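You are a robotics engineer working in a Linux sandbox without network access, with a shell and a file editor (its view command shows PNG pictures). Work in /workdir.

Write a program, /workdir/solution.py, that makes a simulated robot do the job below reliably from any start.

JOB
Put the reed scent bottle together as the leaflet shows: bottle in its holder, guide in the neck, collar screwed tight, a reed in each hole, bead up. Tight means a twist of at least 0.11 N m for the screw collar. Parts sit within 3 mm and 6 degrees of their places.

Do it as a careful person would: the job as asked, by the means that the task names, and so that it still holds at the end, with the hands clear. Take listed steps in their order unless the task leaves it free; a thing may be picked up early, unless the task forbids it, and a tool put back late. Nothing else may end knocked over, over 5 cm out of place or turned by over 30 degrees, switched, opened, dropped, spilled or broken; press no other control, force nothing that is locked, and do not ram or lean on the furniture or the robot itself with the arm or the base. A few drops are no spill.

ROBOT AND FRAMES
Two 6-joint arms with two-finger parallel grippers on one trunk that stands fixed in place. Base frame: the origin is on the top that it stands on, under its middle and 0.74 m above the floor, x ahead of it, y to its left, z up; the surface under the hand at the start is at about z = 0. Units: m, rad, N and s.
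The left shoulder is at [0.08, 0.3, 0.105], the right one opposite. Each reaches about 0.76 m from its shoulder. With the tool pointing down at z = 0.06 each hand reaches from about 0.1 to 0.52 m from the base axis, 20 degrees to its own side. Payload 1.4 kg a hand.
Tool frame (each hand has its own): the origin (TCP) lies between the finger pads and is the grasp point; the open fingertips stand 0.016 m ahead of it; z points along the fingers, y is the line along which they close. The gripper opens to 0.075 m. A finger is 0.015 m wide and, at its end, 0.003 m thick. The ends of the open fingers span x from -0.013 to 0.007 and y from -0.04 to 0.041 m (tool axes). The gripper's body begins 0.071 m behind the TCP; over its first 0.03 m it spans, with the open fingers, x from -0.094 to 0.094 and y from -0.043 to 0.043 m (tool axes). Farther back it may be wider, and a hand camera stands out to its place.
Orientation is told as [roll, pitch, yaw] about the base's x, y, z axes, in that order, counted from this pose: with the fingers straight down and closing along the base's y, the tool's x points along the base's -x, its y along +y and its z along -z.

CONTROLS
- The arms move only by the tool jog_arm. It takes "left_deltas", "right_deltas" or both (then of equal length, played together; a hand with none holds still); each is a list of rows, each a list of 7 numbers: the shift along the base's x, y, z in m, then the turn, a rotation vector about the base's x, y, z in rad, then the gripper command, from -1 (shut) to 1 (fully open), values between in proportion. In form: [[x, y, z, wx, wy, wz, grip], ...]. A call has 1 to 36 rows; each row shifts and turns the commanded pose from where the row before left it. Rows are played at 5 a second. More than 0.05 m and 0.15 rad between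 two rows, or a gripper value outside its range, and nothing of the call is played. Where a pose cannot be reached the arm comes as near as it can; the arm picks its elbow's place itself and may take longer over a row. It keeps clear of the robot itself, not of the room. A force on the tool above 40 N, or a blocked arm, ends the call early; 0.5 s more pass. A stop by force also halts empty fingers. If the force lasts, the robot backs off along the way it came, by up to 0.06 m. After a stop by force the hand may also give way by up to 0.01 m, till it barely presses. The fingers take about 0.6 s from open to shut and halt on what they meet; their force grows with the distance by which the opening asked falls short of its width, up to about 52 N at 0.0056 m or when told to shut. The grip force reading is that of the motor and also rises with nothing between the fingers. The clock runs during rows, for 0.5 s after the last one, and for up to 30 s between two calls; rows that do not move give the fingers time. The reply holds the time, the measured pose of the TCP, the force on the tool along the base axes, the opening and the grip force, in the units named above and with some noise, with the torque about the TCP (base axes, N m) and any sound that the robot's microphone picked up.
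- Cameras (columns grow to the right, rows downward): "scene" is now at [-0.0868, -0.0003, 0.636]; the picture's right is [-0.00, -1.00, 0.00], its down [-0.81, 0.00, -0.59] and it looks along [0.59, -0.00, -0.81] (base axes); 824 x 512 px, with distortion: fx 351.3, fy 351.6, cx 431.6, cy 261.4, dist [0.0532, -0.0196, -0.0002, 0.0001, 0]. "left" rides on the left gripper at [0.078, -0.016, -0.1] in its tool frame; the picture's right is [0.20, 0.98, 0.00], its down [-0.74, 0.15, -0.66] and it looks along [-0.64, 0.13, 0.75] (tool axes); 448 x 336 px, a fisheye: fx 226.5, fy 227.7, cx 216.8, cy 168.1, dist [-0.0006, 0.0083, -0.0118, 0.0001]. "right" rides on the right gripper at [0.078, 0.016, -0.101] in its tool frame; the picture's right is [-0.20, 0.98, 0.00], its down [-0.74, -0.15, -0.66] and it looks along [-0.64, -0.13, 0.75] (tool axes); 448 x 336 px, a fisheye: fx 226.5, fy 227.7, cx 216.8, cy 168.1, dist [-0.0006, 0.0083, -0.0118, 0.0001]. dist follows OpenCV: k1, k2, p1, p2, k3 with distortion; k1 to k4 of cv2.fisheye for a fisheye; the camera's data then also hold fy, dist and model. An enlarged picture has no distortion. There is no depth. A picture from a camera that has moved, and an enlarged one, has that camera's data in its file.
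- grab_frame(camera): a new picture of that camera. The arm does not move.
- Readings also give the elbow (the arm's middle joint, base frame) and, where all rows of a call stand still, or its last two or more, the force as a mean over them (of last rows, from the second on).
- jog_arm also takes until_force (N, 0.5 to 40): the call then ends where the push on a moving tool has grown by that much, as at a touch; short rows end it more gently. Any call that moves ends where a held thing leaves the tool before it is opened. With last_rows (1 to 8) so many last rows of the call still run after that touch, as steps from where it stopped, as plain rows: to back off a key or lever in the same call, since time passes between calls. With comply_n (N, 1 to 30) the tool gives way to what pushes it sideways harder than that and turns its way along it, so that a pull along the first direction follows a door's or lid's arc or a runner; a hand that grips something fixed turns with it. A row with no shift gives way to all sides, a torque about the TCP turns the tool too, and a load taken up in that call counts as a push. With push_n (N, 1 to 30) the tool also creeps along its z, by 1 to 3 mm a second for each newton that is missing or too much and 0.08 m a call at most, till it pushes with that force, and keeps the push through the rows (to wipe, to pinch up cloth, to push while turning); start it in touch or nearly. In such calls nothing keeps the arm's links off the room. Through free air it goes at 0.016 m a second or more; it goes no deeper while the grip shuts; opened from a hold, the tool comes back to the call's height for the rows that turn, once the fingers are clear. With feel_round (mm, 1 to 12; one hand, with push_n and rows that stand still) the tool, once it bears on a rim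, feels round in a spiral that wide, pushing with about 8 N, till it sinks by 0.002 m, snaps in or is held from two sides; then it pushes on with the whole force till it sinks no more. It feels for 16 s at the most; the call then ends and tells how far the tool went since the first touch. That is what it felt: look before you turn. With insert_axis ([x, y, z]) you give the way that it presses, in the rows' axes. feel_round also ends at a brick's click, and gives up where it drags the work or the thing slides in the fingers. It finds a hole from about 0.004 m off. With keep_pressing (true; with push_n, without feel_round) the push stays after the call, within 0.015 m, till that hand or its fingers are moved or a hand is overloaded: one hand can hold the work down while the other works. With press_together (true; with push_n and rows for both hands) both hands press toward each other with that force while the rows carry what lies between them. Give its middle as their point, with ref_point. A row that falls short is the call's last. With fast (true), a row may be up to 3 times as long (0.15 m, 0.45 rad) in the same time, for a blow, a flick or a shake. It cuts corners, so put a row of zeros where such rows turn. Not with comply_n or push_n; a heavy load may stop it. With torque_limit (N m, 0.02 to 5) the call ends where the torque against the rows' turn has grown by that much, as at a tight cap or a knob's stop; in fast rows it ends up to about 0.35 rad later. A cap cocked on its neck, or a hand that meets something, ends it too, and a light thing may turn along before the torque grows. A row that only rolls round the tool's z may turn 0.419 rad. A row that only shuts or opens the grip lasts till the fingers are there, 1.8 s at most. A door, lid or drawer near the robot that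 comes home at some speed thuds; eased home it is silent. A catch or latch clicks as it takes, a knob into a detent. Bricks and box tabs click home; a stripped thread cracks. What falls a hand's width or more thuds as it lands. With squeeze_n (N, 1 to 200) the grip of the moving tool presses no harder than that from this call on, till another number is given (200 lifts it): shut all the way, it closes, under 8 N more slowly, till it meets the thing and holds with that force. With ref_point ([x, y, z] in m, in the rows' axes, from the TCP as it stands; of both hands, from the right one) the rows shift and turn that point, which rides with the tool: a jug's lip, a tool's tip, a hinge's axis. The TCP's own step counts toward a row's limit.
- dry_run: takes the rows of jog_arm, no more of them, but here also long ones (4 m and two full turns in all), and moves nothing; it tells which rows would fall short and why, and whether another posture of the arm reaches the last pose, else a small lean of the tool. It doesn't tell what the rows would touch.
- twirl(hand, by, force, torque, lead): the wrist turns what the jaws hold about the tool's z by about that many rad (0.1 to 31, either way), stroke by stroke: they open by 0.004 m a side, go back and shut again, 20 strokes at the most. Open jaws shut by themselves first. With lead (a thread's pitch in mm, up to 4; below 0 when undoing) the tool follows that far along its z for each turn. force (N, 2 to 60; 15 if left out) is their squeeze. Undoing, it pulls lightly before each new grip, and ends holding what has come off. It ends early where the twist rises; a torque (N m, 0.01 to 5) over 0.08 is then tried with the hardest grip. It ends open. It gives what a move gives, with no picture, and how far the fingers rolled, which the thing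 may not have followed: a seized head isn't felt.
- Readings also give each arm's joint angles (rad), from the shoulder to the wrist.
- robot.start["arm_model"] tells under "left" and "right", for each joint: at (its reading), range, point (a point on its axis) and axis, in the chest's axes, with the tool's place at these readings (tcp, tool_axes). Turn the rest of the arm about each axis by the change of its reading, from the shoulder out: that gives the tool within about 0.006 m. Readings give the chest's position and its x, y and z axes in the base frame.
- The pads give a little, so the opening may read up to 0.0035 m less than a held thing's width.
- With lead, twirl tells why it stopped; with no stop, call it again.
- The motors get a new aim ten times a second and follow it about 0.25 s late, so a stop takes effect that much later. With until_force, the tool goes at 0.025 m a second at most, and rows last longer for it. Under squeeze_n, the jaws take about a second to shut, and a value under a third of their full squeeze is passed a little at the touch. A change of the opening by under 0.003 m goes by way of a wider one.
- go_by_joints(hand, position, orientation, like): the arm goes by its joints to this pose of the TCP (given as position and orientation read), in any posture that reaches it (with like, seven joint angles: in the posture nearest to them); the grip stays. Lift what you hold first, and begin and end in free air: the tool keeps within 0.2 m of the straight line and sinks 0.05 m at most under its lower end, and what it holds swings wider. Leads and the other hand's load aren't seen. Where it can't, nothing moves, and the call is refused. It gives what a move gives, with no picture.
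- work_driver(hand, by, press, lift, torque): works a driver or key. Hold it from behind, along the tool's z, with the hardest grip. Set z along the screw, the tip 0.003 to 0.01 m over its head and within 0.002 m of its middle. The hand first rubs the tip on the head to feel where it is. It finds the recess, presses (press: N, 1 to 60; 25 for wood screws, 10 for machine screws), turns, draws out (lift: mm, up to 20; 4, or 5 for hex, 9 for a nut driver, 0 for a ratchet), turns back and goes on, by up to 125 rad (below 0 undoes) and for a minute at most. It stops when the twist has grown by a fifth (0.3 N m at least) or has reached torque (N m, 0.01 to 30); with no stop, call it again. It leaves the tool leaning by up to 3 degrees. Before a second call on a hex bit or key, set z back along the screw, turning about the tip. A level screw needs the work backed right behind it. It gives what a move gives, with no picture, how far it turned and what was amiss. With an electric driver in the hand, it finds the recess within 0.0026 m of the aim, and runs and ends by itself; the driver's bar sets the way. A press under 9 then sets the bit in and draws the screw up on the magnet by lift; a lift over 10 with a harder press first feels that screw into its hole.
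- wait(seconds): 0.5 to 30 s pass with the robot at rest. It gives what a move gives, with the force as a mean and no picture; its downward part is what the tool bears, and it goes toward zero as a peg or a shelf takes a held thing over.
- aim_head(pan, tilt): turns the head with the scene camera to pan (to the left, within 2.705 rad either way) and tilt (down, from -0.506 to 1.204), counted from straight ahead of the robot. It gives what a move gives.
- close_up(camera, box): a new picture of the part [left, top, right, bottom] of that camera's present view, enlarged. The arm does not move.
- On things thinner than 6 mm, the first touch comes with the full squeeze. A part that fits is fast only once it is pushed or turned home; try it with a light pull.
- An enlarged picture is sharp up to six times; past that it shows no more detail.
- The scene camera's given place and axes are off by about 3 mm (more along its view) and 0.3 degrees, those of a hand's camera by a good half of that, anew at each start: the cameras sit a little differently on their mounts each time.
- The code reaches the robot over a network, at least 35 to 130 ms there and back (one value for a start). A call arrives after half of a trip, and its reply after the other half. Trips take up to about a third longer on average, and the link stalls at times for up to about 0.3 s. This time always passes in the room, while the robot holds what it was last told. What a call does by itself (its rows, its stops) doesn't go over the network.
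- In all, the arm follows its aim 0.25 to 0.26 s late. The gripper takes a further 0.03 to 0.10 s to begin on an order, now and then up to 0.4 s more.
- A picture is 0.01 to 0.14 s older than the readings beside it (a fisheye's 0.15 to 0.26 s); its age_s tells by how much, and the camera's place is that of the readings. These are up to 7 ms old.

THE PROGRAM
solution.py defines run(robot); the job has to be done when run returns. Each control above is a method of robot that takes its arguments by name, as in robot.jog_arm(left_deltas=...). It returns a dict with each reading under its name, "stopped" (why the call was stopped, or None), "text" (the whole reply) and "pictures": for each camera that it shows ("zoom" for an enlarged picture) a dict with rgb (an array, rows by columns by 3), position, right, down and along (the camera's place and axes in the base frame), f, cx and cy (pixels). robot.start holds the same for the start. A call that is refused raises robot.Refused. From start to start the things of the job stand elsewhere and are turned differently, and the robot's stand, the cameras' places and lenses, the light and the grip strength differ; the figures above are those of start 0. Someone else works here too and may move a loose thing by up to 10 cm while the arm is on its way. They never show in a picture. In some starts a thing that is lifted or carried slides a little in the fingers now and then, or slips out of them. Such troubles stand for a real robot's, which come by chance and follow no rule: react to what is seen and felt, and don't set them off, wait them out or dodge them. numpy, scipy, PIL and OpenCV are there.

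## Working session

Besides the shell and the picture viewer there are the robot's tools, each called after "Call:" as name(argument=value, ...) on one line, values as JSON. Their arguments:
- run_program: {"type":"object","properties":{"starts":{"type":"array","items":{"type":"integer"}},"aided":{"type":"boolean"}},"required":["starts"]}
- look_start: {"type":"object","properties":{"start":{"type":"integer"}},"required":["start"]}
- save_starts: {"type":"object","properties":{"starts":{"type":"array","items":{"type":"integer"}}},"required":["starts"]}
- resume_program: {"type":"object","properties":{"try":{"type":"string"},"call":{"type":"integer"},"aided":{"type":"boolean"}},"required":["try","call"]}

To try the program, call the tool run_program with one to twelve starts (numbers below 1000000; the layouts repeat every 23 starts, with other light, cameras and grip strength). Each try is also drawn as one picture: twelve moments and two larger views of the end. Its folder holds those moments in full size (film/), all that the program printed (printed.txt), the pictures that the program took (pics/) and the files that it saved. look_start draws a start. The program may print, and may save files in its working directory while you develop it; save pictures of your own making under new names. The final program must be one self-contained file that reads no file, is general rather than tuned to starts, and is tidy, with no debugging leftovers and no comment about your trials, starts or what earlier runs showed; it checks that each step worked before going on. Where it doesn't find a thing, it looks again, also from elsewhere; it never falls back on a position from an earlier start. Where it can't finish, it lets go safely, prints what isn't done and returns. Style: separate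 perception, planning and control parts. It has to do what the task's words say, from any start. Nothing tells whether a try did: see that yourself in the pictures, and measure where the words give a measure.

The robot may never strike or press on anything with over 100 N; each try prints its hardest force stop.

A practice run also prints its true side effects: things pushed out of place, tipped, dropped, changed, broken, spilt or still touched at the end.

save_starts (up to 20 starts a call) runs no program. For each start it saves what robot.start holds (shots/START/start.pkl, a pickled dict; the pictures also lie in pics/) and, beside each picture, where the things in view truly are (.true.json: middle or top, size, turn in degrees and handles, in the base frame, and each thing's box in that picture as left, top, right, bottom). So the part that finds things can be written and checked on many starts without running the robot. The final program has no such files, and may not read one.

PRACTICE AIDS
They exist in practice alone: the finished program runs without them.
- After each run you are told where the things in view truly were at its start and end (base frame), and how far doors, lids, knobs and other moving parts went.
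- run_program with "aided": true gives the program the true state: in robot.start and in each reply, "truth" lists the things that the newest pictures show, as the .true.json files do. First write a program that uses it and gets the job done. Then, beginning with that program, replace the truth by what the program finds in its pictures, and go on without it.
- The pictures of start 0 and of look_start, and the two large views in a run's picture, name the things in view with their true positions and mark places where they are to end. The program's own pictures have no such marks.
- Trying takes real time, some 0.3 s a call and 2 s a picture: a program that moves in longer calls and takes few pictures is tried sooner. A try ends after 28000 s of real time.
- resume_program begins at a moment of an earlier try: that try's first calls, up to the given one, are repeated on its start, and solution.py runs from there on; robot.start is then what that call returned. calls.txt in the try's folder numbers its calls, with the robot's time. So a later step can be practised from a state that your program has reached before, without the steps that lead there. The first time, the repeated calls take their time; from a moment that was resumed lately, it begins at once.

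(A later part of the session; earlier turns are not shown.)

```bash
cd /workdir; cat dev/m1.py dev/trailer.py dev/build.py dev/lib.py dev/t22.py dev/t26.py dev/t31.py dev/t32.py dev/par.sh dev/mont.py
```

```text
TRACED=['first_survey','calibrate','pick','put','park','tighten','recover','take_reed','insert_reed']
def MAIN(robot):
    job=Job(robot)
    for hand in job.hands: job.rise_from_start(hand)
    job.first_survey()
    for n,t in job.things.items(): _log(n,t.position*1000,'%.1f'%np.degrees(t.yaw))
    _log('head',job.head.correction[:3,3]*1000,len(job.reeds),'reeds')
    for part in PARTS: job.persist(job.fit_part,part)
    job.persist(job.tighten)
    job.persist(job.prepare_reeds)
    checkpoint(job,'tight')
    while len(job.placed)<5: job.persist(job.place_reed)
    for hand in job.hands: job.park(hand)
    job.from_head(job.things['guide'].hull,.1); _truth()


# ---- development only ----
import pickle, time, sys, traceback, os
np.set_printoptions(precision=1, suppress=True, linewidth=200)
_S = dict(n=0, calls=0, clock=0.0, truth={}, job=None)
class _Robot:
    def __init__(s, r): s.r = r; s.start = r.start; s.Refused = r.Refused
    def __getattr__(s, name):
        f = getattr(s.r, name)
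        def g(**k):
            _S['calls'] += 1
            t = time.time(); r = f(**k); _S['wall'] = _S.get('wall', 0) + time.time() - t
            _S['clock'] = r.get('clock', _S['clock']); _S['last'] = r
            if 'truth' in r: _S['truth'] = r['truth']
            snd = [l for l in r.get('text', '').split('\n') if 'sound' in l.lower() or 'hear' in l.lower()]
            if r.get('stopped') or snd: _log(name, 'STOPPED', r.get('stopped'), snd)
            return r
        return g
def _log(*a):
    with open('log.txt', 'a') as f: print('[%d %.0fs]' % (_S['calls'], _S['clock']), *a, file=f)
import builtins
QUIET = True
def print(*a, **k):
    if 'file' in k or not QUIET or str(a[0]).startswith(('Trouble','Not done','Done')): builtins.print(*a, **k)
    if 'file' not in k: _log(*a)
    if str(a[0]).startswith('Trouble'): _truth()
def _truth():
    T = _S['truth']; T = T.get('things', []) if isinstance(T, dict) else T
    _log('   truth', *['%s %s %s %s;' % (t['name'].split()[-1], t['centre'], t.get('yaw'), t.get('tilt', '')) for t in T])
def _overlay(v, edges, scale=1.0):
    im = np.ascontiguousarray((255 * (v.rgb[..., ::-1] / 255.) ** .8).astype(np.uint8))
    if scale != 1: im = cv2.resize(im, None, fx=scale, fy=scale, interpolation=cv2.INTER_CUBIC)
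    if len(edges.points):
        for p, ok in zip(v.project(edges.points), matches(v, edges)):
            cv2.circle(im, tuple(np.int32(((p + .5) * scale - .5) * 16)), 16, (0, 255, 0) if ok else (0, 0, 255), -1, cv2.LINE_AA, 4)
    return im
_fit_things = fit_things
def fit_things(views, things, prior, others=(), search=True):
    fit = _fit_things(views, things, prior, others, search)
    caller = sys._getframe(1).f_code.co_name
    if caller in ('<listcomp>', 'fit_any_yaw') and not np.all(views[0].dist == 0): return fit
    _S['n'] += 1; os.makedirs('dbg', exist_ok=True); name = 'dbg/%03d_%s_%s' % (_S['n'], things[0].shape.name, caller.strip('<>'))
    moved = [Thing(t.shape, fit.moved(t.pose)) for t in things]
    for k, v in enumerate(views): cv2.imwrite(name + '_%d.jpg' % k, _overlay(v, edges_in_view(v, moved, others), 1.0 if v.size[0] > 500 else 1.3))
    light = [dict(rgb=v.rgb, pose=v.pose, focal=v.focal, centre=v.centre, dist=v.dist, fisheye=v.fisheye, table=v.table, hidden=np.packbits(v.hidden)) for v in views]
    pickle.dump((light, [(t.shape.name, t.pose) for t in things], prior, [(t.shape.name, t.pose) for t in others]), open(name + '.pkl', 'wb'))
    _log('  fit', name[4:], 'q %.2f n %d' % (fit.quality, fit.found), fit.twist * 1000, 'sd', np.sqrt(np.diag(fit.covariance)) * 1000)
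    return fit
_line_up = Hand.line_up
def _line_up2(self, tool, point, tolerance, hover=0.0, **k):
    def m():
        T = self.model.tool(self.dipped(self.joints, point, apply(tool, point)[2]) if hover else self.joints); return twist_between(T, tool, apply(T, point)) * 1000
    c = _S['calls']; m0 = m(); r = _line_up(self, tool, point, tolerance, hover, **k)
    _log('  line_up', _S['calls'] - c, 'calls', m0, '->', m()); return r
Hand.line_up = _line_up2
_drive = Hand._drive
def _drive2(self, postures, touching=False, rest=2):
    q0 = self.joints; _drive(self, postures, touching, rest)
    with open('moves.txt', 'a') as f: print(_S['calls'], self.side, int(touching), len(postures), 'want', (postures[-1] - q0) * 1000, 'miss', (postures[-1] - self.joints) * 1000, 'bias', self.bias * 1000, 'fr', self.friction * 1000, 'F', _S['last'][self.side + '_ft_force'], file=f)
Hand._drive = _drive2
def _trace(cls, name):
    f = getattr(cls, name)
    def g(self, *a, **k):
        _log(name, *[getattr(getattr(x, 'shape', None), 'name', getattr(x, 'side', '')) for x in a]); return f(self, *a, **k)
    setattr(cls, name, g)
for _n in TRACED: _trace(Job, _n)
_grip = Hand.grip
def _grip2(self, force): _grip(self, force); _log('  grip width %.1f force %s' % (self.opening * 1000, _S['last'][self.side + '_gripper_force']))
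Hand.grip = _grip2
def checkpoint(job, name):
    robot = job.robot; holders = [job, job.head] + job.hands + [h.camera for h in job.hands]
    for o in holders: o.robot = None
    import copyreg, io
    class P(pickle.Pickler):
        def persistent_id(s, o):
            if isinstance(o, type) and globals().get(o.__name__) is o and o.__module__ == __name__: return o.__name__
            if isinstance(o, (Shape, Part)):
                for k, v in globals().items():
                    if v is o: return k
    P(open('state_%s.pkl' % name, 'wb')).dump(job)
    for o in holders: o.robot = robot
    _log('CHECKPOINT', name)
def restore(path, robot):
    class U(pickle.Unpickler):
        def persistent_load(s, k): return globals()[k]
    job = U(open(path, 'rb')).load()
    for o in [job, job.head] + job.hands + [h.camera for h in job.hands]: o.robot = robot
    return job
def run(robot):
    t0 = time.time(); robot = _Robot(robot)
    try: MAIN(robot)
    except Exception: traceback.print_exc(file=sys.stdout)
    _log('end; wall %.0f s, of it in calls %.0f s' % (time.time() - t0, _S.get('wall', 0)))
_fit_stem = fit_stem
def fit_stem(views, reed, prior, others, tip_shows=False):
    fit = _fit_stem(views, reed, prior, others, tip_shows)
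    _S['n'] += 1; os.makedirs('dbg', exist_ok=True); name = 'dbg/%03d_stem_%s' % (_S['n'], sys._getframe(1).f_code.co_name)
    moved = Thing(REED, fit.moved(reed.pose))
    for k, v in enumerate(views): cv2.imwrite(name + '_%d.jpg' % k, _overlay(v, edges_in_view(v, [moved], others)[::2], 1.0 if v.size[0] > 500 else 1.3))
    light = [dict(rgb=v.rgb, pose=v.pose, focal=v.focal, centre=v.centre, dist=v.dist, fisheye=v.fisheye, table=v.table, hidden=np.packbits(v.hidden)) for v in views]
    pickle.dump((light, [(reed.shape.name, reed.pose)], prior, [(t.shape.name, t.pose) for t in others]), open(name + '.pkl', 'wb'))
    _log('  stem', name[4:], 'q %.2f n %d' % (fit.quality, fit.found), fit.twist * 1000, 'sd', np.sqrt(np.diag(fit.covariance)) * 1000, 'tip', (moved.position - reed.position) * 1000)
    return fit
import glob,sys
src=''.join(open(f).read() for f in sorted(glob.glob('/workdir/src/[a-z]_*.py')))
if sys.argv[1]!='final':
    src+='\n\n'+open(sys.argv[1]).read()+open('/workdir/dev/trailer.py').read()
open('/workdir/solution.py','w').write(src)
compile(src,'solution.py','exec'); print(len(src.split('\n')),'lines')
import glob, sys, pickle, json, time
import numpy as np
np.set_printoptions(precision=2,suppress=True,linewidth=200)
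sys.path.insert(0,'/workdir/dev')
from mont import mont
open('/workdir/dev/sol.py','w').write(''.join(open(f).read() for f in sorted(glob.glob('/workdir/src/[a-z]_*.py'))))
from sol import *
import sol
NAMES={'bottle holder':HOLDER,'diffuser bottle':BOTTLE,'reed guide':GUIDE,'screw collar':COLLAR,'reed rack':RACK}
STARTS=list(range(27))+[28,29,31]
def truth_of(i):
    th={}
    for j in (i,i%23,i%23+23):
      for c in ('scene','left','right'):
        try:
            for x in json.load(open(f'/workdir/shots/{j}/pics/000_{c}.true.json'))['things']: th.setdefault(x['name'],x)
        except FileNotFoundError: pass
    return th
def true_thing(t): return Thing(NAMES[t['name']],upright(np.array(t['centre'])*[1,1,0],np.radians(t['yaw']+(36 if t['name']=='reed guide' else 0))))
def overlay(v,edges=None,scale=1,im=None,gamma=.7):
    if im is None: im=cv2.resize(np.ascontiguousarray((255*(v.rgb[...,::-1]/255.)**gamma).astype(np.uint8)),None,fx=scale,fy=scale,interpolation=cv2.INTER_CUBIC)
    if edges is not None and len(edges.points):
        n,o,s=nearest_edges(v,edges,2.0,True)
        for p,oo,ss in zip(v.project(edges.points),o,s):
            cv2.circle(im,tuple(np.int32(((p+.5)*scale-.5)*16)),13,(0,255,0) if ss>.035 and abs(oo)<.7 else (0,0,255),-1,cv2.LINE_AA,4)
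    return im
SH={s.name:s for s in (HOLDER,BOTTLE,GUIDE,COLLAR,RACK,REED,LEAFLET)}
def view_of(d):
    P=d['pose']; pic=dict(rgb=d['rgb'],position=P[:3,3],right=P[:3,0],down=P[:3,1],along=P[:3,2],f=d['focal'][0],fy=d['focal'][1],cx=d['centre'][0]+.5,cy=d['centre'][1]+.5,dist=d.get('dist',np.zeros(5)),model='fisheye' if d.get('fisheye') else None)
    v=View(pic,d.get('table'))
    if 'hidden' in d: v.hidden=np.unpackbits(d['hidden'])[:v.hidden.size].reshape(v.hidden.shape)
    return v
def load_fit(f):
    vs,th,prior,others=pickle.load(open(f,'rb'))
    return [view_of(d) for d in vs],[Thing(SH[n],T) for n,T in th],prior,[Thing(SH[n],T) for n,T in others]
def load_pic(f):
    j=json.load(open(f[:-4]+'.json')); j['rgb']=cv2.imread(f)[...,::-1]; return j
def restore(path,robot=None):
    class U(pickle.Unpickler):
        def persistent_load(s,k): return getattr(sol,k)
    job=U(open(path,'rb')).load()
    for o in [job,job.head]+job.hands+[h.camera for h in job.hands]: o.robot=robot
    return job
from t19 import *
import types
S0=pickle.load(open('/workdir/shots/0/start.pkl','rb'))
def fake_job(i):
    robot=types.SimpleNamespace(start=S0); job=Job(robot)
    things,reeds=world(i); job.things={n:things[n] for n in('holder','rack','leaflet')}; job.reeds=reeds
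    for p in PARTS: job.things[p.shape.name]=Thing(p.shape,things['holder'].pose@pose((p.seat-(.006 if p is THE_COLLAR else 0))*Z)); job.assembled.append(p.shape)
    for h in job.hands:
        h.joints=PARKED*[h.model.sign,1,1,1,1,1]
        def follow(way,*a,h=h,**k): h.joints=way[-1]; job.moves+=len(way)
        h.follow=follow
        h.regain_aim=lambda:None; h.open_to=lambda o,h=h:setattr(h,'opening',o); h.close_up=lambda *a:None
    job.moves=job.looks=0
    job.register=lambda *a:setattr(job,'looks',job.looks+1)
    return job,things
if __name__=='__main__':
  for i in map(int,sys.argv[1:]):
    job,_=fake_job(i); t=time.time(); out=[]
    try:
      for k in range(5):
        hand,reed,tilt,yaw=job.plan_reed()
        if job.lookout is hand or job.lookout is None: job.lookout=None; job.park(job.other_hand(hand))
        n0=job.looks; job.calibrate(hand); job.calibrate(hand,RACK); out+=['vp%d'%(job.looks-n0)]*(job.looks>n0); hand.opening=A_REED.opening
        G=upright(under_bead(reed),yaw)@A_REED.grip(tilt)
        job.travel(hand,hand.model.joints_for(shifted(G,.04*Z))); hand.glide(G); hand.load=between_pads(reed.moved(inv(hand.tool))); hand.opening=.011
        job.reeds=[r for r in job.reeds if r is not reed]; hand.glide(shifted(G,REED_LIFT*Z))
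        watcher=job.other_hand(hand)
        cost,yaw=job.reed_yaw(hand,tool_holding(hand.load,np.zeros(3),0))
        ends=[hand.model.joints_for(tool_holding(hand.load,[*job.guide_top[:2],z],yaw)) for z in (REED_STAGE,REED_RELEASE)]
        lookout=job.plan_lookout(watcher,*(hand.model.parts(q,A_REED.opening) for q in ends)); eye=watcher.model.camera(lookout)[:3,3]
        n,stage=job.plan_approach(hand,yaw,[job.head.lens.eye,eye],watcher.model.parts(lookout,WIDEST))
        job.travel(hand,hand.model.joints_for(tool_holding(hand.load,stage,yaw)))
        new=lookout is not watcher.joints
        if new: job.travel(watcher,lookout); job.lookout=watcher
        d=eye-job.guide_top
        out.append('%s%.2f c%.1f h%d'%(hand.side[0],tilt,cost,n)+(' L(f%.1f d%.2f el%.0f az%.0f)'%(job.lookout_flaws,np.linalg.norm(d),np.degrees(np.arcsin(unit(d)[2])),np.degrees(wrap(azimuth(d)-azimuth(job.head.lens.eye-job.guide_top)))) if new else ''))
        hand.glide(tool_holding(hand.load,[*job.hole(n)[:2],.125],yaw)); hand.glide(tool_holding(hand.load,[*job.hole(n)[:2],REED_RELEASE],yaw)); hand.load=None; hand.glide(shifted(hand.tool,.04*Z))
        job.placed[n]=Thing(REED,upright([*job.hole(n)[:2],A_REED.seat]))
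      for h in job.hands: job.park(h)
    except Exception as e: out.append('FAIL %r %s'%(e,[f.lineno for f in __import__('traceback').extract_tb(e.__traceback__)][:2]))
    print(i,'%.0fs'%(time.time()-t),job.moves,' | '.join(out),flush=True)
from lib import *
import re
rows=[]
for f in sorted(glob.glob('../runs/021_*/log.txt')):
    L=open(f).read().split('\n'); first=None
    for k,l in enumerate(L):
        if 'insert_reed' in l: first=None
        if 'stem_measure' in l and first is None: first=l.split()[3]
        if 'in hole' in l:
            name=L[k-1].split()[3]; views,(reed,),prior,others=load_fit(f[:-7]+'dbg/'+name+'.pkl'); early=load_fit(f[:-7]+'dbg/'+first+'.pkl')[0]
            g=[o for o in others if o.shape is GUIDE][0]; hid=[o for o in others if o is not g]+[reed]
            seen=[fit_any_yaw(v,g,spread(.001,up,.001,.08),hid)[0] for v,up in zip(views,(.0001,.0005))]; g=seen[0]
            early[1].pose=shifted(early[1].pose,seen[0].position-seen[1].position); views[1].pose=shifted(views[1].pose,seen[0].position-seen[1].position)
            fit=fit_stem(views,reed,prior,[o for o in others if o.shape is not REED],early); T=fit.moved(reed.pose)
            m=min((apply(inv(T),apply(g.pose,h)) for h in HOLES),key=lambda m:np.hypot(*m[:2]))
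            old=np.array(re.findall(r'hole \[([^\]]*)\]',l)[0].split(),float)
            rows.append((np.hypot(*old[:2]),1000*np.hypot(*m[:2])))
            if max(rows[-1])>1.3 or fit.quality<.8: print(f[8:-8],name,old,m*1000,'q %.2f'%fit.quality,fit.found)
rows=np.array(rows); print(len(rows),np.percentile(rows,[50,75,90,95],axis=0).T)
from lib import *
ims=[]
for f in sorted(glob.glob('../runs/021_*/dbg/*stem_take_reed.pkl')):
    views,(reed,),prior,others=load_fit(f); prior=spread(.003,.001,.02,.02)
    a=fit_stem(views,reed,prior,others); r=Thing(REED,a.moved(reed.pose)) if a.quality>.5 else reed
    head=Thing(Shape('bead',REED.prisms[2:],REED.outlines[2:]),r.pose)
    def edges_of(v,step):
        e=edges_in_view(v,[r.moved(step)],others); return e[apply(inv(step@r.pose),e.points)[:,2]>.1]
    b=fit_edges(views,edges_of,apply(r.pose,BEAD_MIDDLE*Z),a.covariance if a.quality>.5 else prior)
    v=views[0]; way=unit((r.position-v.eye)*[1,1,0]); F=np.c_[way,np.cross(Z,way),Z]
    print(f.split('/')[2][4:],f.split('/')[-1][:3],'stem %.2f'%a.quality,F.T@a.twist[:3]*1000,'bead %.2f %d'%(b.quality,b.found),F.T@b.twist[:3]*1000)
    if a.quality<.8 or b.quality<.6 or np.linalg.norm(b.twist[:3])>.003: ims.append(overlay(v,edges_of(v,b.moved(np.eye(4))),.8))
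mont(ims[:15],'/tmp/m.png',5)
from lib import *
D=[load_fit(f) for f in sorted(glob.glob('../runs/021_*/dbg/*stem_take_reed.pkl')) if 'start22' not in f][::2]
for rs,rb,z0,z1,top in [(.0022,.0055,.148,.1585,.161),(.0022,.0054,.1485,.158,.161),(.0022,.0053,.1485,.158,.161),(.0022,.0053,.1485,.158,.1607),(.00215,.0053,.1485,.158,.1607)]:
  S=Shape('reed',(Prism(rs,.1,.1456),Prism(.003,.1456,z0),Prism(rb,z0,z1),Prism(.003,z1,top)),REED.outlines); out=[]
  for views,(reed,),prior,others in D:
    prior=spread(.003,.001,.02,.02)
    a=fit_stem(views,reed,prior,others); r=Thing(S,a.moved(reed.pose))
    b=fit_edges(views,lambda v,step:edges_in_view(v,[r.moved(step)],others),apply(r.pose,BEAD_MIDDLE*Z),a.covariance if a.quality>.5 else prior)
    v=views[0]; way=unit((r.position-v.eye)*[1,1,0]); out.append([b.twist[:3]@way*1000,b.twist[2]*1000,b.quality])
  print(rs,rb,z0,z1,top,np.median(out,0),np.std(out,0))
#!/bin/bash
# par.sh script args... : splits the args over two processes
s=$1; shift; a=(); b=(); k=0
for x in "$@"; do if (( k++ % 2 )); then b+=($x); else a+=($x); fi; done
export OMP_NUM_THREADS=1 OPENBLAS_NUM_THREADS=1
python3 $s "${a[@]}" > /tmp/a.txt 2>&1 & sleep 2; python3 $s "${b[@]}" > /tmp/b.txt 2>&1; wait; sort -s -n -k1,1 /tmp/a.txt /tmp/b.txt
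import sys, cv2, numpy as np
def mont(files,out,cols=2,scale=1.0):
    ims=[cv2.imread(f) if isinstance(f,str) else f for f in files]
    ims=[cv2.resize(i,None,fx=scale,fy=scale,interpolation=cv2.INTER_AREA if scale<1 else cv2.INTER_CUBIC) for i in ims]
    h=max(i.shape[0] for i in ims); w=max(i.shape[1] for i in ims)
    rows=(len(ims)+cols-1)//cols
    M=np.zeros((rows*h,cols*w,3),np.uint8)
    for k,i in enumerate(ims):
        M[k//cols*h:k//cols*h+i.shape[0],k%cols*w:k%cols*w+i.shape[1]]=i
    cv2.imwrite(out,M)
if __name__=='__main__':
    mont(sys.argv[4:],sys.argv[1],int(sys.argv[2]),float(sys.argv[3]))
```

```bash
cd /workdir; ls runs/021_start3 runs/021_start3/film; cat runs/021_start3/printed.txt | head -30; grep -n "Trouble\|truth\|STOPPED" runs/021_start3/log.txt | head -20; python3 dev/mont.py /tmp/m.png 2 1 shots/19/pics/000_scene.png start0/pics/000_scene.png; cat shots/19/pics/000_scene.true.json | head -c 3000; cat dev/t19.py
```

```text
runs/021_start3:
calls.txt
dbg
film
film.png
log.txt
moves.txt
pics
printed.txt
solution.py

runs/021_start3/film:
00_0s.png
01_20s.png
02_50s.png
03_70s.png
04_103s.png
05_119s.png
06_153s.png
07_181s.png
08_215s.png
09_238s.png
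10_283s.png
11_300s.png
Trouble: the right camera does not show the bottle where it was.
Trouble: the right arm stopped: stopped in row 10 (right hand): the held thing left the tool; the commanded pose is now the measured one.
Trouble: the bottle is not to be seen.
Trouble: the bottle is not to be seen.
Trouble: the bottle is not to be seen.
Traceback (most recent call last):
  File "solution.py", line 2194, in run
    try: MAIN(robot)
         ~~~~^^^^^^^
  File "solution.py", line 2096, in MAIN
    for part in PARTS: job.persist(job.fit_part,part)
                       ~~~~~~~~~~~^^^^^^^^^^^^^^^^^^^
  File "solution.py", line 2069, in persist
    raise Trouble(f'{TRIES} tries did not do')
<run_path>.Trouble: 5 tries did not do
27:[25 50s] Trouble: the right camera does not show the bottle where it was.
28:[25 50s]    truth bottle [0.198, -0.024, 0.044] 68.0 0; guide [0.081, -0.085, 0.011] -20.0 0; reed [0.168, -0.278, 0.089] -38.0 2; reed [0.184, -0.307, 0.089] -61.0 1; reed [0.201, -0.335, 0.089] -61.0 0; reed [0.217, -0.366, 0.089] -61.0 1; reed [0.235, -0.396, 0.089] -60.0 2; collar [0.196, 0.129, 0.01] 146.0 0; holder [0.25, -0.13, 0.016] -90.0 0; leaflet [0.452, -0.06, 0.133] -82.0 0; rack [0.201, -0.335, 0.022] -61.0 0;
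55:[51 96s] jog_arm STOPPED stopped in row 10 (right hand): the held thing left the tool; the commanded pose is now the measured one []
56:[51 96s] Trouble: the right arm stopped: stopped in row 10 (right hand): the held thing left the tool; the commanded pose is now the measured one.
57:[51 96s]    truth bottle [0.275, 0.016, 0.025] 20.0 90; guide [0.081, -0.085, 0.011] -20.0 0; reed [0.168, -0.278, 0.089] -38.0 2; reed [0.184, -0.307, 0.089] -61.0 1; reed [0.201, -0.335, 0.089] -61.0 0; reed [0.217, -0.366, 0.089] -61.0 1; reed [0.235, -0.396, 0.089] -60.0 2; collar [0.196, 0.129, 0.01] 146.0 0; holder [0.25, -0.13, 0.016] -90.0 0; leaflet [0.452, -0.06, 0.133] -82.0 0; rack [0.201, -0.335, 0.022] -61.0 0;
92:[88 166s] Trouble: the bottle is not to be seen.
93:[88 166s]    truth bottle [0.275, 0.016, 0.025] 20.0 90; guide [0.081, -0.085, 0.011] -20.0 0; reed [0.168, -0.278, 0.089] -38.0 2; reed [0.184, -0.307, 0.089] -61.0 1; reed [0.201, -0.335, 0.089] -61.0 0; reed [0.217, -0.366, 0.089] -61.0 1; reed [0.235, -0.396, 0.089] -60.0 2; collar [0.196, 0.129, 0.01] 146.0 0; rack [0.201, -0.335, 0.022] -61.0 0;
129:[123 235s] Trouble: the bottle is not to be seen.
130:[123 235s]    truth bottle [0.275, 0.016, 0.025] 20.0 90; guide [0.081, -0.085, 0.011] -20.0 0; reed [0.168, -0.278, 0.089] -38.0 2; reed [0.184, -0.307, 0.089] -61.0 1; reed [0.201, -0.335, 0.089] -61.0 0; reed [0.217, -0.366, 0.089] -61.0 1; reed [0.235, -0.396, 0.089] -60.0 2; collar [0.196, 0.129, 0.01] 146.0 0; rack [0.201, -0.335, 0.022] -61.0 0;
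162:[156 300s] Trouble: the bottle is not to be seen.
163:[156 300s]    truth bottle [0.275, 0.016, 0.025] 20.0 90; guide [0.081, -0.085, 0.011] -20.0 0; reed [0.168, -0.278, 0.089] -38.0 2; reed [0.184, -0.307, 0.089] -61.0 1; reed [0.201, -0.335, 0.089] -61.0 0; reed [0.217, -0.366, 0.089] -61.0 1; reed [0.235, -0.396, 0.089] -60.0 2; collar [0.196, 0.129, 0.01] 146.0 0; rack [0.201, -0.335, 0.022] -61.0 0;
{"time_s": 0.0, "things": [{"name": "diffuser bottle", "centre": [0.221, 0.086, 0.044], "size": [0.05, 0.05, 0.088], "yaw": -118.0, "tilt": 0, "foot_top_z": [0.0, 0.088], "box": [327, 259, 374, 312]}, {"name": "reed guide", "centre": [0.187, 0.192, 0.011], "size": [0.037, 0.037, 0.022], "yaw": 21.0, "tilt": 0, "foot_top_z": [0.0, 0.022], "box": [275, 307, 299, 331]}, {"name": "diffuser reed", "centre": [0.214, -0.245, 0.027], "size": [0.011, 0.011, 0.161], "yaw": -89.0, "tilt": 93, "foot_top_z": [0.016, 0.038], "box": [539, 233, 560, 289]}, {"name": "diffuser reed", "centre": [0.214, -0.279, 0.027], "size": [0.011, 0.011, 0.161], "yaw": -92.0, "tilt": 93, "foot_top_z": [0.016, 0.038], "box": [559, 232, 582, 288]}, {"name": "diffuser reed", "centre": [0.213, -0.313, 0.027], "size": [0.011, 0.011, 0.161], "yaw": 95.0, "tilt": 93, "foot_top_z": [0.016, 0.038], "box": [579, 230, 603, 286]}, {"name": "diffuser reed", "centre": [0.213, -0.347, 0.027], "size": [0.011, 0.011, 0.161], "yaw": -92.0, "tilt": 93, "foot_top_z": [0.016, 0.038], "box": [597, 228, 621, 281]}, {"name": "diffuser reed", "centre": [0.212, -0.38, 0.027], "size": [0.011, 0.011, 0.161], "yaw": -89.0, "tilt": 93, "foot_top_z": [0.016, 0.038], "box": [615, 228, 630, 255]}, {"name": "screw collar", "centre": [0.121, 0.013, 0.01], "size": [0.049, 0.049, 0.019], "yaw": -39.0, "tilt": 0, "foot_top_z": [0.0, 0.019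], "box": [387, 330, 419, 365]}, {"name": "leaflet", "centre": [0.484, -0.117, 0.133], "size": [0.42, 0.193, 0.265], "yaw": -81.0, "tilt": 0, "foot_top_z": [0.0, 0.265], "box": [313, 2, 576, 229]}, {"name": "reed rack", "centre": [0.146, -0.312, 0.03], "size": [0.18, 0.06, 0.044], "yaw": -91.0, "tilt": 90, "foot_top_z": [0.0, 0.06], "box": [545, 284, 616, 332]}, {"name": "bottle holder", "centre": [0.25, -0.08, 0.016], "size": [0.12, 0.12, 0.032], "yaw": -90.0, "tilt": 0, "foot_top_z": [0.0, 0.032], "box": [414, 230, 494, 306]}]}from lib import *
import kin
def world(i):
    th=truth_of(i); things={sh.name:true_thing(th[n]) for n,sh in NAMES.items() if n in th}
    things.setdefault('holder',Thing(HOLDER,upright([.3,-.18,0])))
    if 'leaflet' in th:
        L=th['leaflet']; yaw=np.radians(L['yaw']+90); R=rot(yaw*Z)@rot(LEAFLET_LEAN*Y)
        things['leaflet']=Thing(LEAFLET,pose(np.array(L['centre'])*[1,1,0]-.089*heading(yaw),R))
    else: things['leaflet']=find_leaflet(View(pickle.load(open(f'/workdir/shots/{i}/start.pkl','rb'))['pictures']['scene'])) or Thing(LEAFLET,pose([.6,0,0],rot(.52*Y)))
    reeds=[Thing(REED,upright(apply(things['rack'].pose,[(k-2)*REED_PITCH,0,RACK_FLOOR]))) for k in range(5)]
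    return things,reeds
def models():
    s=pickle.load(open('/workdir/shots/0/start.pkl','rb')); out=[]
    for h,sg in (('left',1),('right',-1)):
        m=ArmModel(sg); T=kin.read_pose(s,h); m.mount=inv(T)@View(s['pictures'][h]).pose; out.append(m)
    return out
def reed_grip(tilt): return pose(BEAD_MIDDLE*Z,rot(-tilt*Y)@DOWN)@pose([0,0,-.010])
if __name__=='__main__':
  M=models()
  for i in range(23):
    things,reeds=world(i); H=things['holder'].position; out=[]
    fixed=[things[n] for n in('holder','rack','leaflet')]
    for m,o in ((M[1],M[0]),(M[0],M[1])):
        other=o.parts(PARKED*[o.sign,1,1,1,1,1],.075); line=''
        for tilt in np.arange(.6,1.6,.15):
            G=reed_grip(tilt); sp=Space(m,fixed,other,.026); yaws=azimuth(H-m.base)+np.arange(-1.5,1.6,.25)
            put=min(sp.cost([upright(H+z*Z,y)@G for z in(.13,.037)],.004)[0] for y in yaws)
            n=0
            if put<9:
              left=list(reeds)
              while left:
                best=None
                for r in left:
                    sp=Space(m,fixed+[x for x in left if x is not r],other,.026); yaws=azimuth(r.position-m.base)+np.arange(-1.5,1.6,.25)
                    if any(sp.cost([upright(r.position+z*Z,y)@G for z in(0,.06)],.004)[0]<9 for y in sorted(yaws,key=lambda y:abs(y-yaws[6]))): best=r; break
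                if best is None: break
                left=[x for x in left if x is not best]; n+=1
            line+=' -' if put>9 else ' %d'%n
        out.append(line)
    print('%2d'%i,'holder',H[:2],'rack',things['rack'].position[:2],'%4.0f'%np.degrees(things['rack'].yaw),' R',out[0],' L',out[1],flush=True)
```

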